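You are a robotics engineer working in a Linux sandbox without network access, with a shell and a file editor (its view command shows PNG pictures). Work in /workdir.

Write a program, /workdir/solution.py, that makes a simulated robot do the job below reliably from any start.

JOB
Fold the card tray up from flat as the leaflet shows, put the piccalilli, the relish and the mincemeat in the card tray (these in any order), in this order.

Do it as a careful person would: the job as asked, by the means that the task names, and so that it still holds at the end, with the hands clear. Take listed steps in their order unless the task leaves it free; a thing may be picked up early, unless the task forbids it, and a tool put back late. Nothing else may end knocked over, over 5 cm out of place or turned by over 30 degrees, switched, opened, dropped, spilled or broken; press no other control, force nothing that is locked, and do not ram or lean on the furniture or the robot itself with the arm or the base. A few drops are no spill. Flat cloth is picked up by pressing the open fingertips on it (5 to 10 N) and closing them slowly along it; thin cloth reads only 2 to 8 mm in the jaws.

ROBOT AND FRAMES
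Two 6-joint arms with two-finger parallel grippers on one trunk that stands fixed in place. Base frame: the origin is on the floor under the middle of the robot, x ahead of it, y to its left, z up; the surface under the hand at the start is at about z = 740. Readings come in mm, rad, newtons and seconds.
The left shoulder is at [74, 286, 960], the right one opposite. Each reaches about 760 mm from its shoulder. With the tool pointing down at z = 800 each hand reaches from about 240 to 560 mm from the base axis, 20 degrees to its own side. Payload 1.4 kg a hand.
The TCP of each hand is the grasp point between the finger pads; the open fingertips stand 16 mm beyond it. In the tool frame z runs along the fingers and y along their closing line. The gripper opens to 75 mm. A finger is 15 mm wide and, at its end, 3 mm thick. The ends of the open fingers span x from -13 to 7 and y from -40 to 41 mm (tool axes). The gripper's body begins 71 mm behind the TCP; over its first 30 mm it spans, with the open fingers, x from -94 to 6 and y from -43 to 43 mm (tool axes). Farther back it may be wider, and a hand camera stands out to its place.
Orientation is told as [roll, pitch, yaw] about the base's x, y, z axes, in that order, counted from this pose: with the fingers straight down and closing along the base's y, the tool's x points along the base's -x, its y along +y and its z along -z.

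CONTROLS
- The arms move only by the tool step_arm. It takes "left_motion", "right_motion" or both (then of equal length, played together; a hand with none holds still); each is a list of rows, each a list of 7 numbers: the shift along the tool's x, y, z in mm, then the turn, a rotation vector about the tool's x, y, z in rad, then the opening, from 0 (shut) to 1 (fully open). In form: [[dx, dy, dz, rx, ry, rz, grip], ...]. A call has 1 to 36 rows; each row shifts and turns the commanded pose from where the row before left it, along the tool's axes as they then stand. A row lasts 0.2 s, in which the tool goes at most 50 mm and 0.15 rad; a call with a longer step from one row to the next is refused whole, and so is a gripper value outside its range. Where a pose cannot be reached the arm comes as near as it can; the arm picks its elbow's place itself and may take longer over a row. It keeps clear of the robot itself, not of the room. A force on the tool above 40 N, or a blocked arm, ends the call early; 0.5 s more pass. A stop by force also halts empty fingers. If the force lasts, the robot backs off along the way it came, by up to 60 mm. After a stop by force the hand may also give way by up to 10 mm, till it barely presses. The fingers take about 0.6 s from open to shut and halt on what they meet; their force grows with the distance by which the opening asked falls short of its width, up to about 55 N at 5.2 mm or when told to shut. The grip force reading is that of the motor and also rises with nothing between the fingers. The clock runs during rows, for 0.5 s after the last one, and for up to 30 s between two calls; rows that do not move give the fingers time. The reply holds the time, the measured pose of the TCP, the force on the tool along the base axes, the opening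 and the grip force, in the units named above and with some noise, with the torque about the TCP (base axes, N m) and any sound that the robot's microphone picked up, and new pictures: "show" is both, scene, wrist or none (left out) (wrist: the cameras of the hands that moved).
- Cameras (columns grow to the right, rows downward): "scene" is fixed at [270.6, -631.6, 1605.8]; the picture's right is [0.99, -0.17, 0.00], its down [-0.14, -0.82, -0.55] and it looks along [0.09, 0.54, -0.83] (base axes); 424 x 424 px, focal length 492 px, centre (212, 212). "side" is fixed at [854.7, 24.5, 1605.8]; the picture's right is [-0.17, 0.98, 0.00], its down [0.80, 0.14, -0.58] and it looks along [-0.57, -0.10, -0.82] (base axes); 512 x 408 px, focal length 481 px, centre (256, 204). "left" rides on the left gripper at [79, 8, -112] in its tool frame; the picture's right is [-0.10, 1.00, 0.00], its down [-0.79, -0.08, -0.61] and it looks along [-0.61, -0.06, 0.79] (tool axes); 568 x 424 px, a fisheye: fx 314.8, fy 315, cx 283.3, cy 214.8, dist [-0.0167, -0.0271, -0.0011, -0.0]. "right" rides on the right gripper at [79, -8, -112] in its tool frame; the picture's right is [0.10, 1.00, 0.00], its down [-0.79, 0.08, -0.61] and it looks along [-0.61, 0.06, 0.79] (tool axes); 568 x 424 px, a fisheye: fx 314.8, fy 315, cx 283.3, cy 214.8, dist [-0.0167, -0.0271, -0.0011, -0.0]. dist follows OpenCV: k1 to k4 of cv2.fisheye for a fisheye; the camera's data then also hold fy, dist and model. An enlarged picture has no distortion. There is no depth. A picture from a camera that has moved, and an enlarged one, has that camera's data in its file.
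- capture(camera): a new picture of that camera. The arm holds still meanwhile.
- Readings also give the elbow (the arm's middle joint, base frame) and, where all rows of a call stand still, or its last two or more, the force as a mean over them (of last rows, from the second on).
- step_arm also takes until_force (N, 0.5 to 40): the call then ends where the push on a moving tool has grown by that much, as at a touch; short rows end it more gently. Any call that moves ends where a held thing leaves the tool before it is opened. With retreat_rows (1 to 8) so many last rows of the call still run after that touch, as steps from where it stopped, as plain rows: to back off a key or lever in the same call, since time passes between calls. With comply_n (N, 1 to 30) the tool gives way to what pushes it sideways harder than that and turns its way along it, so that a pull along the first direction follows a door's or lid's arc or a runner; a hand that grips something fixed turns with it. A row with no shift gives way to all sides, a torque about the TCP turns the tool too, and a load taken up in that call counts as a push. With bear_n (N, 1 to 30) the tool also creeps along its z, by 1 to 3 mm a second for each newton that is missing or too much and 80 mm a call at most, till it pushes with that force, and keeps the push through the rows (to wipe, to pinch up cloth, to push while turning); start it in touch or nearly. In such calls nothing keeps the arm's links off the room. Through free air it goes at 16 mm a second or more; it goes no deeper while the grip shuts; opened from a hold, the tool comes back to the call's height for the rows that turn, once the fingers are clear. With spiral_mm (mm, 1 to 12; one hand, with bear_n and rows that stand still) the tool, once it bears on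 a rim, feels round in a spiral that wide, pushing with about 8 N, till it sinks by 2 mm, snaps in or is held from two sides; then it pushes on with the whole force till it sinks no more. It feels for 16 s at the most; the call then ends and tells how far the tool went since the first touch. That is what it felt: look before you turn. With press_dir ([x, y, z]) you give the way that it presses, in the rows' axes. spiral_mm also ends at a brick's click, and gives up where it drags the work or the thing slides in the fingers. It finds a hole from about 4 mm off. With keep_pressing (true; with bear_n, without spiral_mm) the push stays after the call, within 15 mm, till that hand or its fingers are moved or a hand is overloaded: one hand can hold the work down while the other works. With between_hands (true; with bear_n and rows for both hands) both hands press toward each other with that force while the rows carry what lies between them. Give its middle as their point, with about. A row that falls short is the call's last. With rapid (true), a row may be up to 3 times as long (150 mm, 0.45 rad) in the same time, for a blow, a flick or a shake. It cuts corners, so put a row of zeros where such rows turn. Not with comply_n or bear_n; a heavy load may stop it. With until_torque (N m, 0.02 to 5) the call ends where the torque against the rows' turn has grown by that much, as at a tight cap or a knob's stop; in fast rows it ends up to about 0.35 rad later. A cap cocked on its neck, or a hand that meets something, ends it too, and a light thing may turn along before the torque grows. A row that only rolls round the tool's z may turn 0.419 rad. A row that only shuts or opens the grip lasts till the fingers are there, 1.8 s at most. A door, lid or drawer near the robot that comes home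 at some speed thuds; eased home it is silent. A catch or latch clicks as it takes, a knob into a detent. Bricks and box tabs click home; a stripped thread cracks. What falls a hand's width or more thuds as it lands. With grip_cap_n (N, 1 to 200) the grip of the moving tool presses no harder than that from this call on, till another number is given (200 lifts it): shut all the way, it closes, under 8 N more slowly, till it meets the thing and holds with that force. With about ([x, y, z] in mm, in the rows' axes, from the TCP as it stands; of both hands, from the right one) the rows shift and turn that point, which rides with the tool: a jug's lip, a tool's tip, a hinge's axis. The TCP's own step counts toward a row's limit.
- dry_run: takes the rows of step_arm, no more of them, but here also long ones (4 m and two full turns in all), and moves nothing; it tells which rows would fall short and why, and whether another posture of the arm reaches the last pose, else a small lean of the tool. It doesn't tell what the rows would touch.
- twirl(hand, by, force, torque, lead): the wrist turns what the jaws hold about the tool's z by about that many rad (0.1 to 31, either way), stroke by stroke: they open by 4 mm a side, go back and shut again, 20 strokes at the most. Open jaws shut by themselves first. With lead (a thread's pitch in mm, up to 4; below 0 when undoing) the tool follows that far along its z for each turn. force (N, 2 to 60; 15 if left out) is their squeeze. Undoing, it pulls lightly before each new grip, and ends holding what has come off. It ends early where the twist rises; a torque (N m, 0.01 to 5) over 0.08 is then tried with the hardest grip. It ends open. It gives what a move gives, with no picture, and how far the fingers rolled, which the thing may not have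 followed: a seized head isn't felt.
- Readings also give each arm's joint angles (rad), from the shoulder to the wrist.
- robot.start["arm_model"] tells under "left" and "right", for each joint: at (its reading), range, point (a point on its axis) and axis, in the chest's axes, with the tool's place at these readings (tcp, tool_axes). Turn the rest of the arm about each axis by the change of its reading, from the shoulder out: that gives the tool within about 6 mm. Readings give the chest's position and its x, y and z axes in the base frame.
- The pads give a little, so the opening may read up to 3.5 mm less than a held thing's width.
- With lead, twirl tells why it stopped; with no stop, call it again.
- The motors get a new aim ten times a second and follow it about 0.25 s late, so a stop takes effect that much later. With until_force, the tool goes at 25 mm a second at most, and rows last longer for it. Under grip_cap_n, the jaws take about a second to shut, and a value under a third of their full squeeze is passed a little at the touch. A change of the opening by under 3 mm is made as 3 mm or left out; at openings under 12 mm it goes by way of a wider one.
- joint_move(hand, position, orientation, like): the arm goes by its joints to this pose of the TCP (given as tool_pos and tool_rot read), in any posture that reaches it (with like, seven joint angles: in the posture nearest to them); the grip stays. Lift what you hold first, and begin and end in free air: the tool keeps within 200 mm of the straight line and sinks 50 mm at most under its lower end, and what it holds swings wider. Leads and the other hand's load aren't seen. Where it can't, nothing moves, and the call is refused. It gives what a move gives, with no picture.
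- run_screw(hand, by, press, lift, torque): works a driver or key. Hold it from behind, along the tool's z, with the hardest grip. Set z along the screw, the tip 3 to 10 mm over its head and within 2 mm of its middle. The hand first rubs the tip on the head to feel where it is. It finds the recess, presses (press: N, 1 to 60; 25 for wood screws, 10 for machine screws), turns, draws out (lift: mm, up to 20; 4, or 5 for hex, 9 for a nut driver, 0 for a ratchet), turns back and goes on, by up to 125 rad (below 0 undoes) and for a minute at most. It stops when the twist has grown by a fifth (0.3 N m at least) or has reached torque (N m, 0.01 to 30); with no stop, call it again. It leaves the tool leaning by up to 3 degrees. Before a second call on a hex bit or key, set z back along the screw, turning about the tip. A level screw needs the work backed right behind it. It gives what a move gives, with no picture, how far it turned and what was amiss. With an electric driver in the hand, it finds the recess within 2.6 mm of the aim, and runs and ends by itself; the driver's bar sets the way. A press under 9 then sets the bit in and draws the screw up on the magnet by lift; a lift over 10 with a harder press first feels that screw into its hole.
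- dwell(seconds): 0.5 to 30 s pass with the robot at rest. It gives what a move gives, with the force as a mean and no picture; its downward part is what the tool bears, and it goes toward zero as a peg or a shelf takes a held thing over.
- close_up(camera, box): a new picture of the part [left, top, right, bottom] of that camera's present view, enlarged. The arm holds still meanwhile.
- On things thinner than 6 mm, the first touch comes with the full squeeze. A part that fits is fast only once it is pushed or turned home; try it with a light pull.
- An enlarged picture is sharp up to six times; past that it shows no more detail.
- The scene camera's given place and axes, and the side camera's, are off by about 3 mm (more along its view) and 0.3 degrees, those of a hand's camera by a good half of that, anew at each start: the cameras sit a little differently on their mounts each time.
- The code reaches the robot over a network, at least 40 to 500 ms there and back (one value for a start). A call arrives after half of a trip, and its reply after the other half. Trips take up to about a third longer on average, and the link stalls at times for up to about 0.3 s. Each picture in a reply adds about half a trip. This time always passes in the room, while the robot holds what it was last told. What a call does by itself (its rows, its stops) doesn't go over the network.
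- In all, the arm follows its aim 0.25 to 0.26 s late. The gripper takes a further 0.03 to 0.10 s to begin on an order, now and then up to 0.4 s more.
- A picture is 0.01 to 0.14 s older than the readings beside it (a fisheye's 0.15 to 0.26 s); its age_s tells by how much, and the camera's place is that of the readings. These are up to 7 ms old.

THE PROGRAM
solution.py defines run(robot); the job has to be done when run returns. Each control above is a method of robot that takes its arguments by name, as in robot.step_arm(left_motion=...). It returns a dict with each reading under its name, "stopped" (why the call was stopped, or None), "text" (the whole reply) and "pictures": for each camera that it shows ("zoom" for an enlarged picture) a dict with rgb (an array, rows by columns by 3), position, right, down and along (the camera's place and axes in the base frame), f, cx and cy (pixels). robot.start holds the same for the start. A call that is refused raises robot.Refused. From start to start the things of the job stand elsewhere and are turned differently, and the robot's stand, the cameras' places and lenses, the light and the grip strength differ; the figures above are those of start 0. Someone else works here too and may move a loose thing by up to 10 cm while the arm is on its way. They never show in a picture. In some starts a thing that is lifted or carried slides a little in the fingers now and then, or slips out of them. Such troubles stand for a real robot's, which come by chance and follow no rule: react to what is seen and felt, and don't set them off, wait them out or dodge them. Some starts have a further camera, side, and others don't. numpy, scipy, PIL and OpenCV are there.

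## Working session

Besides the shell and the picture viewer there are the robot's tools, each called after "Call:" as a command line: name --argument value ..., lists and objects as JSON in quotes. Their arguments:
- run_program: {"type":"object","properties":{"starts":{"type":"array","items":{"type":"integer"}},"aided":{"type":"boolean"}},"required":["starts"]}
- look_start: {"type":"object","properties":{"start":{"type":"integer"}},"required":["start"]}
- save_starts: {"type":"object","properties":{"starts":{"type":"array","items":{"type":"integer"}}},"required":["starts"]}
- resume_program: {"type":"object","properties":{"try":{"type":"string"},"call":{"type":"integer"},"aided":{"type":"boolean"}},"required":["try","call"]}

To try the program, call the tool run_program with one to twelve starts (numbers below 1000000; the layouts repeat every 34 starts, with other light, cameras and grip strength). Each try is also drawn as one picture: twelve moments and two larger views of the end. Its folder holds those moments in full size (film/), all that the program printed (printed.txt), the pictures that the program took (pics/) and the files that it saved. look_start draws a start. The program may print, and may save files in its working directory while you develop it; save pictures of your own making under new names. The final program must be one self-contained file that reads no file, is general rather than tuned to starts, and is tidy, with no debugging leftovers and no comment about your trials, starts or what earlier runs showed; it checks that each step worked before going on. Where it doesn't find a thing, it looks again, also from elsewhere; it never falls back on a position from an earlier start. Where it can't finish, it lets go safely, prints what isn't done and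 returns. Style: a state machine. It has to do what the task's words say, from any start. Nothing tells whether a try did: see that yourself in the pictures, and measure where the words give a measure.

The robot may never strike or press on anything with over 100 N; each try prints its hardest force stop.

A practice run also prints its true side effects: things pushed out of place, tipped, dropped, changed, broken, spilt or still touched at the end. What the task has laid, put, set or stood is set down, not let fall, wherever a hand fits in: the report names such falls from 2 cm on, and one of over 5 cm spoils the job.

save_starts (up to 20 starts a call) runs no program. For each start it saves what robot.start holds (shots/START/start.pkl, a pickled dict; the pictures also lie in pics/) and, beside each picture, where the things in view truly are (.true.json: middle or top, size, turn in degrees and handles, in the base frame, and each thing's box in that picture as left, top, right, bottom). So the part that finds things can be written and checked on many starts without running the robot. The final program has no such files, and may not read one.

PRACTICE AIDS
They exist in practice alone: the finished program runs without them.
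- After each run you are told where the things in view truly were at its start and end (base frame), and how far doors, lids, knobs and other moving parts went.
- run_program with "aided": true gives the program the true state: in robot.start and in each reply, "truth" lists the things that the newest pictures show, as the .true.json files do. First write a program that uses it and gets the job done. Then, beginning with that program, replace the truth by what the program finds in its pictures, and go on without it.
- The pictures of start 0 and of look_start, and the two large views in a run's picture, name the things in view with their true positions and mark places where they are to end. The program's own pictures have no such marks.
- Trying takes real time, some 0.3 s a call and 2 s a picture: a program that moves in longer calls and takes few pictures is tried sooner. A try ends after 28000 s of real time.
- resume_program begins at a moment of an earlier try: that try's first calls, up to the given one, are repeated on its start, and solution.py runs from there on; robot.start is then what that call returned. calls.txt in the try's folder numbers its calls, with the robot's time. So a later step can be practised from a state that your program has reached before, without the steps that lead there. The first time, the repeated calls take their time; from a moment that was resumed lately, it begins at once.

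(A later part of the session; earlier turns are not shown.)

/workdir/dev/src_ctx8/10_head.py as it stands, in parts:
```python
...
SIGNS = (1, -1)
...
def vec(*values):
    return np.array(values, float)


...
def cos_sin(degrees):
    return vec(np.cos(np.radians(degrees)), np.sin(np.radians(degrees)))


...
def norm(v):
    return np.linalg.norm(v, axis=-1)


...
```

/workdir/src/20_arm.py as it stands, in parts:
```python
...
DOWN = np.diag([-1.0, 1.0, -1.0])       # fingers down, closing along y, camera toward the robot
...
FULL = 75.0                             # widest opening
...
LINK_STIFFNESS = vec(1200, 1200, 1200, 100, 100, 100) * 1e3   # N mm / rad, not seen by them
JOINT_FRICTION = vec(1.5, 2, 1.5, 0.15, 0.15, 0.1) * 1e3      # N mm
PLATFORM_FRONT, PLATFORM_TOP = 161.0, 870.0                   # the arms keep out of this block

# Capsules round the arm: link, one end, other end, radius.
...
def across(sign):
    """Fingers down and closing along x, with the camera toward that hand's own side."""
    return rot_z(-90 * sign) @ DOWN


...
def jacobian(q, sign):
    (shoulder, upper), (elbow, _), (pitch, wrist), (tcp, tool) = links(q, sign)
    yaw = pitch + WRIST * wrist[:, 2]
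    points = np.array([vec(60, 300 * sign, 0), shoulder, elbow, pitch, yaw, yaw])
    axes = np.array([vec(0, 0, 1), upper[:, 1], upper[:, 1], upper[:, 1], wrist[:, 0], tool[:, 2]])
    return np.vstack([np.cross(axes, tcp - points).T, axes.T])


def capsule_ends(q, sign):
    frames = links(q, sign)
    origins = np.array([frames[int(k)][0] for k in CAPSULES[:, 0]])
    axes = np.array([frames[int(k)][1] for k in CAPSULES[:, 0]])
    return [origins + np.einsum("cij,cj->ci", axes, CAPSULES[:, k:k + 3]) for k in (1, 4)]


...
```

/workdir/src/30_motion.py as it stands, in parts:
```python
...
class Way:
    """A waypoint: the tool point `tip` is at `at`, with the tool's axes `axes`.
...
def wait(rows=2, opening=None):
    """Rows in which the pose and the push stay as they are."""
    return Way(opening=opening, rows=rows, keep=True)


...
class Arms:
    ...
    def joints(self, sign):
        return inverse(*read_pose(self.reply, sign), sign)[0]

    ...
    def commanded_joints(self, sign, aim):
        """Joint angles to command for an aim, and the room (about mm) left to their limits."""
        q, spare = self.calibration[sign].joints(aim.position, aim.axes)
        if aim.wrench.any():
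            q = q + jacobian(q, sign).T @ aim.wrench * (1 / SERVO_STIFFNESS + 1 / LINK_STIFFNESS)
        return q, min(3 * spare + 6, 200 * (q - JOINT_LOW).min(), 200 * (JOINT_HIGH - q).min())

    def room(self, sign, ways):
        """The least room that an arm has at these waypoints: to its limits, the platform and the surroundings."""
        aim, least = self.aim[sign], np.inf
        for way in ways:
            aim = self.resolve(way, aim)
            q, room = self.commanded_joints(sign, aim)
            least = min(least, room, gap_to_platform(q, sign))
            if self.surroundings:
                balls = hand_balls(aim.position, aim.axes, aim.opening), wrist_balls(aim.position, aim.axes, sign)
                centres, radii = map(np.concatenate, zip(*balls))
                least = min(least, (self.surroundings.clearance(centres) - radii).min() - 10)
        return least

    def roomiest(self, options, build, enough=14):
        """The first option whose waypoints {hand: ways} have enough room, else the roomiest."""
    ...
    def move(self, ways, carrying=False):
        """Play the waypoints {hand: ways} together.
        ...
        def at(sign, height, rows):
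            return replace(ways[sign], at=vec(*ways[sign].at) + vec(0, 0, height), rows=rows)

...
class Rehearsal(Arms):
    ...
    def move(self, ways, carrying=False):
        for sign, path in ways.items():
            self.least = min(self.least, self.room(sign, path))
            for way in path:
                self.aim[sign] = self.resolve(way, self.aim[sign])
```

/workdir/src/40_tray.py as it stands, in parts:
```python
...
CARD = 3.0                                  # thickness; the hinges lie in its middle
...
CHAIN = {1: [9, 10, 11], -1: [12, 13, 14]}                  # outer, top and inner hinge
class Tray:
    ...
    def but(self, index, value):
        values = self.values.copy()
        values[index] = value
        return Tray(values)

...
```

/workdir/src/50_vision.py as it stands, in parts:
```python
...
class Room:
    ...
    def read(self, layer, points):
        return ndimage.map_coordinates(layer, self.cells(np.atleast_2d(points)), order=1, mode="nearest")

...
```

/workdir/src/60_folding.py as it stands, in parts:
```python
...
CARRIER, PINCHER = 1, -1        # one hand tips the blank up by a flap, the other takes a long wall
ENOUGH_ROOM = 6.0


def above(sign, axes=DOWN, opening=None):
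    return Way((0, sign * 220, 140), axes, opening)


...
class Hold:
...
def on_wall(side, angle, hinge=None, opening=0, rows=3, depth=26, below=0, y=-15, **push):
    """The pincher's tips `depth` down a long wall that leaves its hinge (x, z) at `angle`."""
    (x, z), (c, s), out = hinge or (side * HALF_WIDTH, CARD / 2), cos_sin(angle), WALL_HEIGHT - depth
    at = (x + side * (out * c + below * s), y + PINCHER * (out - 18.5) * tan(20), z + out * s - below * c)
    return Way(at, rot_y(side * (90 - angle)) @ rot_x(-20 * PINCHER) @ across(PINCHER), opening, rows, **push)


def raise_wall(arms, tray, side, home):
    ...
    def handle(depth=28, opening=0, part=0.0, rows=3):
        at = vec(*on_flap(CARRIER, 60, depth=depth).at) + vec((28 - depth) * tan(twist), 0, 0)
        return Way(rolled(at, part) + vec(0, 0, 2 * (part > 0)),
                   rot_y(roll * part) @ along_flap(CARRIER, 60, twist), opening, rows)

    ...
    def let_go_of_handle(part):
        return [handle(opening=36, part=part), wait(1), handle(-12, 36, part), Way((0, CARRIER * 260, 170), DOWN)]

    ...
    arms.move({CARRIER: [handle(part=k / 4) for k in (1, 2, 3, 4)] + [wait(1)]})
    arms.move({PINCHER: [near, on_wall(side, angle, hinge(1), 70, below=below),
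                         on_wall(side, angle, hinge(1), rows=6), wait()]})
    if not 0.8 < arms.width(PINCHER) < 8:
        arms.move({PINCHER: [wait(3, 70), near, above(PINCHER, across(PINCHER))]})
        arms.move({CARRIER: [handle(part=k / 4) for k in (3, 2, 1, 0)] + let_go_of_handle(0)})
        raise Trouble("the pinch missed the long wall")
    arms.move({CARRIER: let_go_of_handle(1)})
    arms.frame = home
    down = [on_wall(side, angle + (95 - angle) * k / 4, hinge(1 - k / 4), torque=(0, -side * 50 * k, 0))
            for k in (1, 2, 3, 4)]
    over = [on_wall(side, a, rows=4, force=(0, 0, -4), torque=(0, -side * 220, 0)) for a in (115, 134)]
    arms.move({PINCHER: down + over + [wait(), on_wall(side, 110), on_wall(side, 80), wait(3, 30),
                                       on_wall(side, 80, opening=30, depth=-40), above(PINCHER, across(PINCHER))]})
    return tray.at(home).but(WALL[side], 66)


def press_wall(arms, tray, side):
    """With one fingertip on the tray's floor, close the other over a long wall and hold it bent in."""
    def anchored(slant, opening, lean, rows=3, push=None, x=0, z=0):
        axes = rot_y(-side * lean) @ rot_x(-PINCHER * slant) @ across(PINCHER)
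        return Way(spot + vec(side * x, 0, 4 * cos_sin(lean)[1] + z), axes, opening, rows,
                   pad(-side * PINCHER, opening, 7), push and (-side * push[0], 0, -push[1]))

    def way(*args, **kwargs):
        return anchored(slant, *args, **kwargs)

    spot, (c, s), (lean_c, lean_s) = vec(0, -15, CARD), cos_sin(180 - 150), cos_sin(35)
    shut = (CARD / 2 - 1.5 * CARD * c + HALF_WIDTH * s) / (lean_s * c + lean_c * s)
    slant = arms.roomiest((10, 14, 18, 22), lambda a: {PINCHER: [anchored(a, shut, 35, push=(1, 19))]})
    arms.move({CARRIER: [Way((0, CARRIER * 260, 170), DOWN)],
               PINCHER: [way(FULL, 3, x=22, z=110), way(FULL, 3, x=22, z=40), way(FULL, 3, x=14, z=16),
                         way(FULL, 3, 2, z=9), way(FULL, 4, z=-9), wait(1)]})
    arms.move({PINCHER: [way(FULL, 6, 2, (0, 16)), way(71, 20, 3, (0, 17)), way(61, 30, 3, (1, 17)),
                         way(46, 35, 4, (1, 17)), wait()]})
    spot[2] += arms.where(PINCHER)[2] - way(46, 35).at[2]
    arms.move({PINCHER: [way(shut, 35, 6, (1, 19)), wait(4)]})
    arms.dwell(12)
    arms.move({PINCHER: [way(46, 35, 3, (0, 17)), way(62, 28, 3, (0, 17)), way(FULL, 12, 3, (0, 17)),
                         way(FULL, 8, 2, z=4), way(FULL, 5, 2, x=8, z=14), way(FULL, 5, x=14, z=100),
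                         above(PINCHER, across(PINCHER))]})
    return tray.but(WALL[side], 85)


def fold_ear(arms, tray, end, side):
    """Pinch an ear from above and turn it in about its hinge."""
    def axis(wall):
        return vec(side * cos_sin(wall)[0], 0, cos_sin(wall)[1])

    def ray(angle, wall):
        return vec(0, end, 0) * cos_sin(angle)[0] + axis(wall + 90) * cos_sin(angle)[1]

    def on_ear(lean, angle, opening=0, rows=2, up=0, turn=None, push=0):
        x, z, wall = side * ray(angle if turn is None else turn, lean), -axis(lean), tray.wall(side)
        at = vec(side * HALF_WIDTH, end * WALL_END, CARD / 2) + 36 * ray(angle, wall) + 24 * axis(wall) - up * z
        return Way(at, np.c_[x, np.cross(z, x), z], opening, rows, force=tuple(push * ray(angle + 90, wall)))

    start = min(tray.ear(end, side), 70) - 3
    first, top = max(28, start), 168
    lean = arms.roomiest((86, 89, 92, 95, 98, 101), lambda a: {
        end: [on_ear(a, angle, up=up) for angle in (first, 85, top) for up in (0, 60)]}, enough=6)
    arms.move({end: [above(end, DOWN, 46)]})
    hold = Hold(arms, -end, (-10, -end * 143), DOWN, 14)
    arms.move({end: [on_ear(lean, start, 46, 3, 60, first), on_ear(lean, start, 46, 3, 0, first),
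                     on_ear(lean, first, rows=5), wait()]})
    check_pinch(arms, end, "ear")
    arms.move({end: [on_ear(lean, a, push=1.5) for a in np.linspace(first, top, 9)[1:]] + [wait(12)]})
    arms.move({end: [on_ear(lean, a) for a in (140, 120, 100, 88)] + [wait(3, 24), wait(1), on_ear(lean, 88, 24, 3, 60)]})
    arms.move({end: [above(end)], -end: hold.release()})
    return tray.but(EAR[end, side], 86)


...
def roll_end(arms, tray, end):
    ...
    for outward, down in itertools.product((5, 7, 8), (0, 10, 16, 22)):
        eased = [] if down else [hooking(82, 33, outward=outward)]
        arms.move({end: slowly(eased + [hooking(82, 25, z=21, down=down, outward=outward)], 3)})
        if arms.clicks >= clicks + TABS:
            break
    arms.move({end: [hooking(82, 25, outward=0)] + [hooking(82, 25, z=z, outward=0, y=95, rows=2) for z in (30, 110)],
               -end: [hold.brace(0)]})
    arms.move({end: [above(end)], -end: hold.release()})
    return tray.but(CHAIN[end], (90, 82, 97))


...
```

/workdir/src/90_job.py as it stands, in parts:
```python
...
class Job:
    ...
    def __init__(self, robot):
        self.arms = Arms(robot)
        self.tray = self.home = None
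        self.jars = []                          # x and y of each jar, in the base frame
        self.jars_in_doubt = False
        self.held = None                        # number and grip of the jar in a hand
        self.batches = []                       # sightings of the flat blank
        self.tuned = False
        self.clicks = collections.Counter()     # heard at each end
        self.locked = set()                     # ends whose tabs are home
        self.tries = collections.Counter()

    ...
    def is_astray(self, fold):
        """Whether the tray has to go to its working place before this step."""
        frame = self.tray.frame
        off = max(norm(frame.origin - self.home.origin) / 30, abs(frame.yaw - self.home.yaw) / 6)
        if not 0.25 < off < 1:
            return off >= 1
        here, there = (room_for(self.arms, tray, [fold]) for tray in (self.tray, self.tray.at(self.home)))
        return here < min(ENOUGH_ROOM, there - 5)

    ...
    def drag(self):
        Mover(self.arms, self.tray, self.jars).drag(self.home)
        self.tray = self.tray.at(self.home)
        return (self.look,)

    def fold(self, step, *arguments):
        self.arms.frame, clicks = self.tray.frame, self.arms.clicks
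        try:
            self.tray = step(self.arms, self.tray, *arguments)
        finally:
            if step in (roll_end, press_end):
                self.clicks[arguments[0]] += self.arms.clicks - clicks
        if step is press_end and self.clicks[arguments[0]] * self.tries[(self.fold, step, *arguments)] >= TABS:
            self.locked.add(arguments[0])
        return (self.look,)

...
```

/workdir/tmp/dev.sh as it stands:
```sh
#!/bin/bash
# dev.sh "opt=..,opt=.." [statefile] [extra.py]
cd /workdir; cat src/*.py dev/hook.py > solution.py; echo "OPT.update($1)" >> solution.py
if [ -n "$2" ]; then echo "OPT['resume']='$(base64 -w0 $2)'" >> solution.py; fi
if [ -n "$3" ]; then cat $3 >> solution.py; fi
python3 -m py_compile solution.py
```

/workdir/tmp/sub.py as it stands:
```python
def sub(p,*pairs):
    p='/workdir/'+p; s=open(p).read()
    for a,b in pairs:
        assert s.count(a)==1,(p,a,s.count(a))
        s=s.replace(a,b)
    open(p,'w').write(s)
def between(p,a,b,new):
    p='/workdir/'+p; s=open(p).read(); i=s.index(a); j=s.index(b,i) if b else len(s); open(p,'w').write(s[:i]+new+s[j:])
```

```bash
cd /workdir; cat > tmp/e.py <<'E'
exec(open('/workdir/tmp/sub.py').read())
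sub('src/20_arm.py',('''def capsule_ends(q, sign):''','''def loudest_reading(q, sign, force):
    """The most that the joints' friction can make of a force in the reading; it grows as an arm stretches."""
    per_torque = np.linalg.pinv(jacobian(q, sign).T)[:3]
    return norm(force + (FRICTION_WAYS * JOINT_FRICTION) @ per_torque.T).max()


def capsule_ends(q, sign):'''),
("JOINT_FRICTION = vec(1.5, 2, 1.5, 0.15, 0.15, 0.1) * 1e3      # N mm\n","JOINT_FRICTION = vec(1.5, 2, 1.5, 0.15, 0.15, 0.1) * 1e3      # N mm\nFRICTION_WAYS = np.array(list(itertools.product(SIGNS, repeat=6)))\n"))
sub('src/30_motion.py',('''        """The least room that an arm has at these waypoints: to its limits, the platform and the surroundings."""''',
'''        """The least room that an arm has at these waypoints: to its limits, a force stop and what is about."""'''),
('''            if self.surroundings:
                balls''','''            if aim.wrench.any():
                resting = self.calibration[sign].joints(aim.position, aim.axes)[0]
                least = min(least, max(0, 52 - loudest_reading(resting, sign, aim.wrench[:3])))
            if self.surroundings:
                balls'''))
sub('src/60_folding.py',('''    def anchored(slant, opening, lean, rows=3, push=None, x=0, z=0):''','''    def anchored(y, slant, opening, lean, rows=3, push=None, x=0, z=0):'''),
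("Way(spot + vec(side * x, 0, 4 * cos_sin(lean)[1] + z), axes, opening, rows,","Way((side * x, y, floor + 4 * cos_sin(lean)[1] + z), axes, opening, rows,"),
("return anchored(slant, *args, **kwargs)","return anchored(*stance, *args, **kwargs)"),
("spot, (c, s), (lean_c, lean_s) = vec(0, -15, CARD), cos_sin(180 - 150), cos_sin(35)","floor, (c, s), (lean_c, lean_s) = CARD, cos_sin(180 - 150), cos_sin(35)"),
("    slant = arms.roomiest((10, 14, 18, 22), lambda a: {PINCHER: [anchored(a, shut, 35, push=(1, 19))]})\n",
 "    stance = arms.roomiest(((-15, 10), (-15, 14), (-40, 14), (-40, 18), (-15, 18), (-15, 22), (-40, 22)),\n                           lambda option: {PINCHER: [anchored(*option, shut, 35, push=(1, 19))]})\n"),
("    spot[2] += arms.where","    floor += arms.where"),
("    first, top = max(28, start), 168\n","    first, top = max(28, start), 156 if side > 0 else 168\n"),
("    return tray.but(CHAIN[end], (90, 82, 97))","    return tray.but(CHAIN[end], (90, 82, 97) if arms.clicks > clicks else (52, 35, 75))"),
('''    arms.move({CARRIER: [Way((0, CARRIER * 260, 170), DOWN)],
               PINCHER: [on_wall(side, angle, opening=40, depth=-50), on_wall(side, angle, opening=40),
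                         on_wall(side, angle, rows=4), wait()]})
''','''    arms.frame = home
    arms.move({CARRIER: [ASIDE], PINCHER: [above(PINCHER, across(PINCHER), 40)]})
    arms.frame = tray.frame
    arms.move({PINCHER: [on_wall(side, angle, opening=40, depth=-50), on_wall(side, angle, opening=40),
                         on_wall(side, angle, rows=4), wait()]})
'''),
("handle(-12, 36, part), Way((0, CARRIER * 260, 170), DOWN)]","handle(-12, 36, part), ASIDE]"),
("    arms.move({CARRIER: [Way((0, CARRIER * 260, 170), DOWN)],\n               PINCHER: [way(FULL, 3, x=22, z=110)","    arms.move({CARRIER: [ASIDE],\n               PINCHER: [way(FULL, 3, x=22, z=110)"),
("ENOUGH_ROOM = 6.0\n","ASIDE = Way((0, CARRIER * 260, 170), DOWN)\nENOUGH_ROOM = 6.0\n"))
sub('src/90_job.py',("        if not 0.25 < off < 1:\n","        if self.just_moved or not 0.25 < off < 1:\n"),
("        self.tuned = False\n","        self.tuned = False\n        self.just_moved = False                 # the last step brought the tray to its working place\n"),
("        self.tray = self.tray.at(self.home)\n        return (self.look,)","        self.tray, self.just_moved = self.tray.at(self.home), True\n        return (self.look,)"),
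("        self.arms.frame, clicks = self.tray.frame, self.arms.clicks\n","        self.arms.frame, clicks = self.tray.frame, self.arms.clicks\n        self.just_moved = step is shift_tray\n"))
E
python3 tmp/e.py; cat tmp/g6.py | head -40; cat src/70_moving.py
```

```text
from g4 import *
for n in (5,16,19,21,26,30,33,11):
    job=load_job(n); job.arms.surroundings=job.room; t=time.time(); h=choose_home(job.arms); B=Tray.flat(h); t=time.time()-t
    o={}; T=B
    for st in folds_needed(B,h):
        r=room_for(job.arms,T,[st]); T=st[0](Rehearsal(job.arms,h),T,*st[1:])
        if r<14: o[st[0].__name__+''.join('%+d'%x for x in st[1:] if isinstance(x,int))]=round(r)
    print(n,h,'%.1fs'%t,o)
# ----------------------------------------------------------------- moving things
#
# These steps work in the base frame, with heights counted from the table.

GRASP_HEIGHT, HOVER = 46.0, 90.0
DRAG_HOVER = 100.0
OVER_RIM = WALL_HEIGHT + 20
LOW_CARRY = 14.0                # a jar travels this close to the table where nothing is in its way


def leaned(heading, lean):
    """Tool axes turned by `heading` about the vertical, the hand leaning toward its camera's side."""
    return rot_z(heading) @ rot_y(-lean) @ DOWN


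def in_the_way(spots, blank, home):
    """Which spots for jars lie where the hands work, or where the blank passes on its way home."""
    spots = np.c_[np.atleast_2d(spots), np.full(len(np.atleast_2d(spots)), TABLE)]
    x, y, _ = home.from_base(spots).T
    blocking = (x < 180) & (abs(y) < 395)
    for part in np.linspace(0, 1, 6):
        x, y, _ = abs(blank.toward(home, part).from_base(spots)).T
        blocking |= (x < BLANK_WIDTH + 60) & (y < BLANK_LENGTH + 60)
    return blocking


class Mover:
    """Drags the blank and carries jars, clear of the room, the tray and the other jars."""

    def __init__(self, arms, tray, other_jars):
        self.arms, self.room, self.tray = arms, arms.surroundings, tray
        arms.frame = Frame()
        card = tray.edges(vec(0, 0, 2 * TABLE))[0]
        self.posts = np.array([(x, y, 3, z) for x, y, z in card if z > TABLE + 8]
                              + [(*jar, JAR_RADIUS, TABLE + JAR_HEIGHT) for jar in other_jars]).reshape(-1, 4)

    def gaps(self, centres, radii):
        """Level and upright gaps between balls and the posts that stand for things on the table."""
        level = norm(centres[:, None, :2] - self.posts[None, :, :2]) - radii[:, None] - self.posts[:, 2]
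        return level, (centres[:, 2] - radii)[:, None] - self.posts[:, 3]

    def clearance(self, sign, way):
        """The room that a hand has at a waypoint, to its limits and to everything round it."""
        aim = self.arms.resolve(way, self.arms.aim[sign])
        centres, radii = hand_balls(aim.position, aim.axes, aim.opening)
        return min(self.arms.room(sign, [way]), np.maximum(*self.gaps(centres, radii)).min(initial=np.inf))

    # ---- the blank

    def plan_drag(self, frames):
        """For each hand a point on the blank and tool axes that serve all along the frames, or None."""
        points = [(x, y) for x in (-85, -40, 0, 40) for y in (40, 95, 145)]
        options = {}
        for sign in SIGNS:
            options[sign] = []
            for (x, y), heading, lean in itertools.product(points, (0, -45, -90), (0, 12)):
                point, axes = vec(x, sign * y, CARD), leaned(sign * heading, lean)
                ways = [Way(frame.to_base(point) - vec(0, 0, TABLE), axes, 0) for frame in frames]
                hovers = [replace(way, at=way.at + vec(0, 0, DRAG_HOVER)) for way in (ways[0], ways[-1])]
                room = min(self.room.support([way.at for way in ways]).min() - 10,
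                           *(self.clearance(sign, way) for way in ways + hovers))
                if room > 10:
                    joints = [self.arms.commanded_joints(sign, self.arms.resolve(way, self.arms.aim[sign]))[0]
                              for way in ways]
                    merit = min(room, 25) - lean - abs(heading) / 15 - (abs(x + 20) + abs(y - 120)) / 10
                    options[sign].append((merit, point, axes, joints))
            options[sign].sort(key=lambda option: -option[0])
        pairs = itertools.product(*(options[sign][:30] for sign in SIGNS))
        for pair in sorted(pairs, key=lambda pair: -pair[0][0] - pair[1][0]):
            (_, a, _, left), (_, b, _, right) = pair
            if norm(a - b) > 130 and min(map(gap_between_arms, left, right)) > 50:
                return {sign: option[1:3] for sign, option in zip(SIGNS, pair)}
        return None

    def drag(self, home):
        """Slide the blank toward `home` under two fingertips."""
        for part in (1, 0.6, 0.3):
            frames = [self.tray.frame.toward(home, part * k / 3) for k in range(4)]
            if plan := self.plan_drag(frames):
                break
        else:
            raise Trouble("the hands cannot both reach the blank")
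        paths = {s: [frame.to_base(plan[s][0]) - vec(0, 0, TABLE) for frame in frames] for s in SIGNS}
        self.arms.move({s: [Way(paths[s][0] + vec(0, 0, DRAG_HOVER), plan[s][1], 0)] for s in SIGNS})
        landed = self.arms.land({s: Way(paths[s][0], plan[s][1], 0) for s in SIGNS})
        lead = {sign: vec(0, 0, landed[sign][2] - CARD) for sign in SIGNS}

        def pulled(sign, station, rows):
            way = (paths[sign][-1] - paths[sign][0])[:2]
            return Way(paths[sign][station] + lead[sign], rows=rows, force=(*(4.5 * way / max(norm(way), 1)), -10))

        self.arms.move({s: [pulled(s, k, 5 if k else 3) for k in range(4)] + [wait()] for s in SIGNS})
        for _ in range(3):
            lags = {s: (paths[s][-1] - self.arms.where(s)) * vec(1, 1, 0) for s in SIGNS}
            if max(map(norm, lags.values())) < 3:
                break
            lead = {s: lead[s] + lags[s] * min(1, 12 / max(norm(lags[s]), 1)) for s in SIGNS}
            self.arms.move({s: [pulled(s, -1, 3), wait()] for s in SIGNS})
        ends = {s: vec(*self.arms.where(s)[:2], landed[s][2]) for s in SIGNS}
        self.arms.move({s: [Way(ends[s], rows=2, force=(0, 0, -10)), Way(rows=2), Way(ends[s] + vec(0, 0, DRAG_HOVER))]
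                        for s in SIGNS})

    # ---- jars

    @staticmethod
    def at_jar(spot, heading, lean, lift=0.0, opening=None, rows=1):
        return Way((*spot, GRASP_HEIGHT + lift), leaned(heading, lean), opening, rows, np.zeros(3))

    def best_heading(self, sign, spot, lean):
        """The heading with the most room for a hand to take or leave a jar at `spot`, or None."""
        def merit(heading):
            room = min(self.clearance(sign, self.at_jar(spot, heading, lean, lift, FULL)) for lift in (0, HOVER))
            return min(room, 25) - abs(heading + 40 * sign) / 30 if room > 8 else -np.inf

        best, heading = max((merit(sign * heading), sign * heading) for heading in range(-120, 61, 15))
        return heading if best > -np.inf else None

    def grips(self, jar, leans):
        """The ways to take a jar, as hand, heading and lean, the most upright first."""
        for lean, sign in itertools.product(leans, sorted(SIGNS, key=lambda s: -s * jar[1])):
            heading = self.best_heading(sign, jar, lean)
            if heading is not None:
                yield sign, heading, lean

    def route(self, grip, start, goal, goal_heading, last_lift=LOW_CARRY):
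        """Waypoints that carry a jar along a straight line, rising only over what stands there."""
        _, heading, lean = grip
        parts = np.linspace(0, 1, int(max(norm(goal - start) / 25, abs(goal_heading - heading) / 6)) + 2)
        stations = [(start + (goal - start) * part, heading + (goal_heading - heading) * part) for part in parts]
        lifts = []
        for spot, turn in stations:
            centres, radii = hand_balls(vec(*spot, TABLE + GRASP_HEIGHT), leaned(turn, lean), 2 * JAR_RADIUS)
            level, upright = self.gaps(np.vstack([centres, (*spot, TABLE + JAR_RADIUS)]), np.r_[radii, JAR_RADIUS])
            lifts.append(max(LOW_CARRY, 18 - upright[level < 22].min(initial=np.inf)))
        lifts[-1] = max(lifts[-1], last_lift)
        lifts = ndimage.maximum_filter1d(lifts, 3, mode="nearest")
        return [self.at_jar(spot, turn, lean, after, rows=3 if abs(after - before) > 5 else 1)
                for (spot, turn), before, after in zip(stations, np.r_[0, lifts], lifts)]

    def plan_parking(self, jar, home):
        """A grip, and the nearest free spot out of the way with the heading to leave the jar there."""
        spots = table_grid(np.arange(240, 620, 15), np.arange(-600, 601, 15), 0).reshape(-1, 3)
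        free = (self.room.support(spots) > 55) & (self.room.clearance(spots) > 90)
        free &= self.gaps(spots, np.zeros(len(spots)))[0].min(1, initial=np.inf) > 70
        free &= norm(spots[:, :2] - jar) > 30
        for shift in ((0, 0), (15, 15), (15, -15), (-15, 15), (-15, -15)):
            free &= ~in_the_way(spots[:, :2] + shift, self.tray.frame, home)
        spots = sorted(spots[free, :2], key=lambda spot: norm(spot - jar))
        for grip in self.grips(jar, (0, 12, 24, 36, 48)):
            sign, _, lean = grip
            for spot in (spot for spot in spots if norm(spot - vec(60, 300 * sign)) < 490 and spot[1] * sign > 0):
                there = self.best_heading(sign, spot, lean)
                if (there is not None and self.best_heading(sign, spot, 12) is not None
                        and self.arms.room(sign, self.route(grip, jar, spot, there)) > 0):
                    return grip, spot, there
        raise Trouble("there is no way to move a jar aside")

    def plan_loading(self, jar, slots):
        """A grip, and one of the slots along the tray with the heading to leave the jar there; or None."""
        frame = self.tray.frame
        for grip in self.grips(jar, (0, 12, 24)):
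            sign, _, lean = grip
            slot = max(slots, key=lambda y: sign * y)
            spot, heading = frame.to_base((0, slot, 0))[:2], frame.yaw - 90 * sign
            ends = [self.at_jar(spot, heading, lean, lift) for lift in (0, HOVER)]
            if self.arms.room(sign, self.route(grip, jar, spot, heading, OVER_RIM) + ends) > 8:
                return grip, spot, heading
        return None

    def hover(self, jar, grip):
        """Bring the open hand over a jar; gives where the jar is seen from there, or None."""
        sign, heading, lean = grip
        self.arms.move({sign: [self.at_jar(jar, heading, lean, HOVER, FULL), wait(3)]})
        xs, ys = (np.arange(c - 70, c + 70, 1.5) for c in jar)
        lids = [vec(x, y) for x, y, score in find_lids(self.arms.picture(sign), xs, ys) if score > 0.25]
        return min(lids, key=lambda lid: norm(lid - jar), default=None)

    def holds_jar(self, sign):
        return abs(self.arms.width(sign) - 2 * JAR_RADIUS) < 6 and self.arms.aim[sign].opening == 0

    def take(self, jar, grip):
        sign, heading, lean = grip
        self.arms.move({sign: [self.at_jar(jar, heading, lean, 45, rows=2), self.at_jar(jar, heading, lean, rows=4),
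                               wait(1), wait(4, 40), wait(2, 0)]})
        if not self.holds_jar(sign):
            raise Trouble("the hand did not get the jar")

    def carry(self, grip, *route):
        self.arms.move({grip[0]: self.route(grip, *route) + [wait(1)]}, carrying=True)
        if not self.holds_jar(grip[0]):
            raise Trouble("the jar has slipped from the hand")

    def set_down(self, grip, spot, heading, floor=0.0):
        """Lower the jar till the hand stays behind its command, then open and rise."""
        arms, (sign, _, lean) = self.arms, grip
        for lift in floor + vec(26, 19, 12, 5, -2, -7):
            if lift < arms.where(sign)[2] - GRASP_HEIGHT:
                arms.move({sign: [self.at_jar(spot, heading, lean, lift, rows=3), wait(1)]}, carrying=True)
                if arms.where(sign)[2] - GRASP_HEIGHT > lift + 3.5:
                    break
        rest = arms.where(sign)[2] - GRASP_HEIGHT
        arms.move({sign: [self.at_jar(spot, heading, lean, rest), wait(4, 68), wait(1),
                          self.at_jar(spot, heading, lean, HOVER, rows=5)]})

    def put_back(self, grip, spot):
        """Stand the held jar where it was taken from."""
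        sign, heading, lean = grip
        here = self.arms.where(sign)
        self.arms.move({sign: [Way((*here[:2], GRASP_HEIGHT + HOVER), rows=4, tip=np.zeros(3)),
                               self.at_jar(spot, heading, lean, HOVER)]}, carrying=True)
        self.set_down(grip, spot, heading)
```

```bash
cd /workdir/tmp; timeout 500 python3 g6.py 2>&1 | tail -12; nproc
```

```text
5 Frame(x=392, y=-10, yaw=-11) 0.6s {'pry_flap+1': 6, 'crease_flap+1': 6, 'pry_flap-1': 6, 'crease_flap-1': 6, 'raise_wall-1': 6, 'press_wall-1': 6, 'raise_wall+1': 6, 'press_wall+1': 6, 'fold_ear+1+1': 6, 'fold_ear+1-1': 6, 'fold_ear-1+1': 6, 'fold_ear-1-1': 6, 'lift_end+1': 6, 'roll_end+1': 6, 'press_end+1': 6, 'lift_end-1': 6, 'roll_end-1': 6, 'press_end-1': 6}
16 Frame(x=392, y=-10, yaw=-11) 0.5s {'pry_flap+1': 10, 'crease_flap+1': 10, 'pry_flap-1': 10, 'crease_flap-1': 10, 'raise_wall-1': 10, 'press_wall-1': 10, 'raise_wall+1': 10, 'press_wall+1': 10, 'fold_ear+1+1': 10, 'fold_ear+1-1': 10, 'fold_ear-1+1': 10, 'fold_ear-1-1': 10, 'lift_end+1': 10, 'roll_end+1': 10, 'press_end+1': 10, 'lift_end-1': 10, 'roll_end-1': 10, 'press_end-1': 10}
19 Frame(x=356, y=-80, yaw=-8) 42.9s {'crease_flap+1': 5, 'raise_wall+1': 8}
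21 Frame(x=392, y=-10, yaw=-11) 0.5s {}
26 Frame(x=392, y=-10, yaw=-11) 0.6s {}
30 Frame(x=392, y=-10, yaw=-11) 0.5s {'pry_flap+1': 6, 'crease_flap+1': 6, 'pry_flap-1': 6, 'crease_flap-1': 6, 'raise_wall-1': 6, 'press_wall-1': 6, 'raise_wall+1': 6, 'press_wall+1': 6, 'fold_ear+1+1': 6, 'fold_ear+1-1': 6, 'fold_ear-1+1': 6, 'fold_ear-1-1': 6, 'lift_end+1': 6, 'roll_end+1': 6, 'press_end+1': 6, 'lift_end-1': 6, 'roll_end-1': 6, 'press_end-1': 6}
33 Frame(x=392, y=-10, yaw=-11) 0.5s {}
11 Frame(x=392, y=-10, yaw=-11) 0.5s {}
2
```

```bash
cd /workdir; tmp/dev.sh "most=3"
```

```text
(no output)
```

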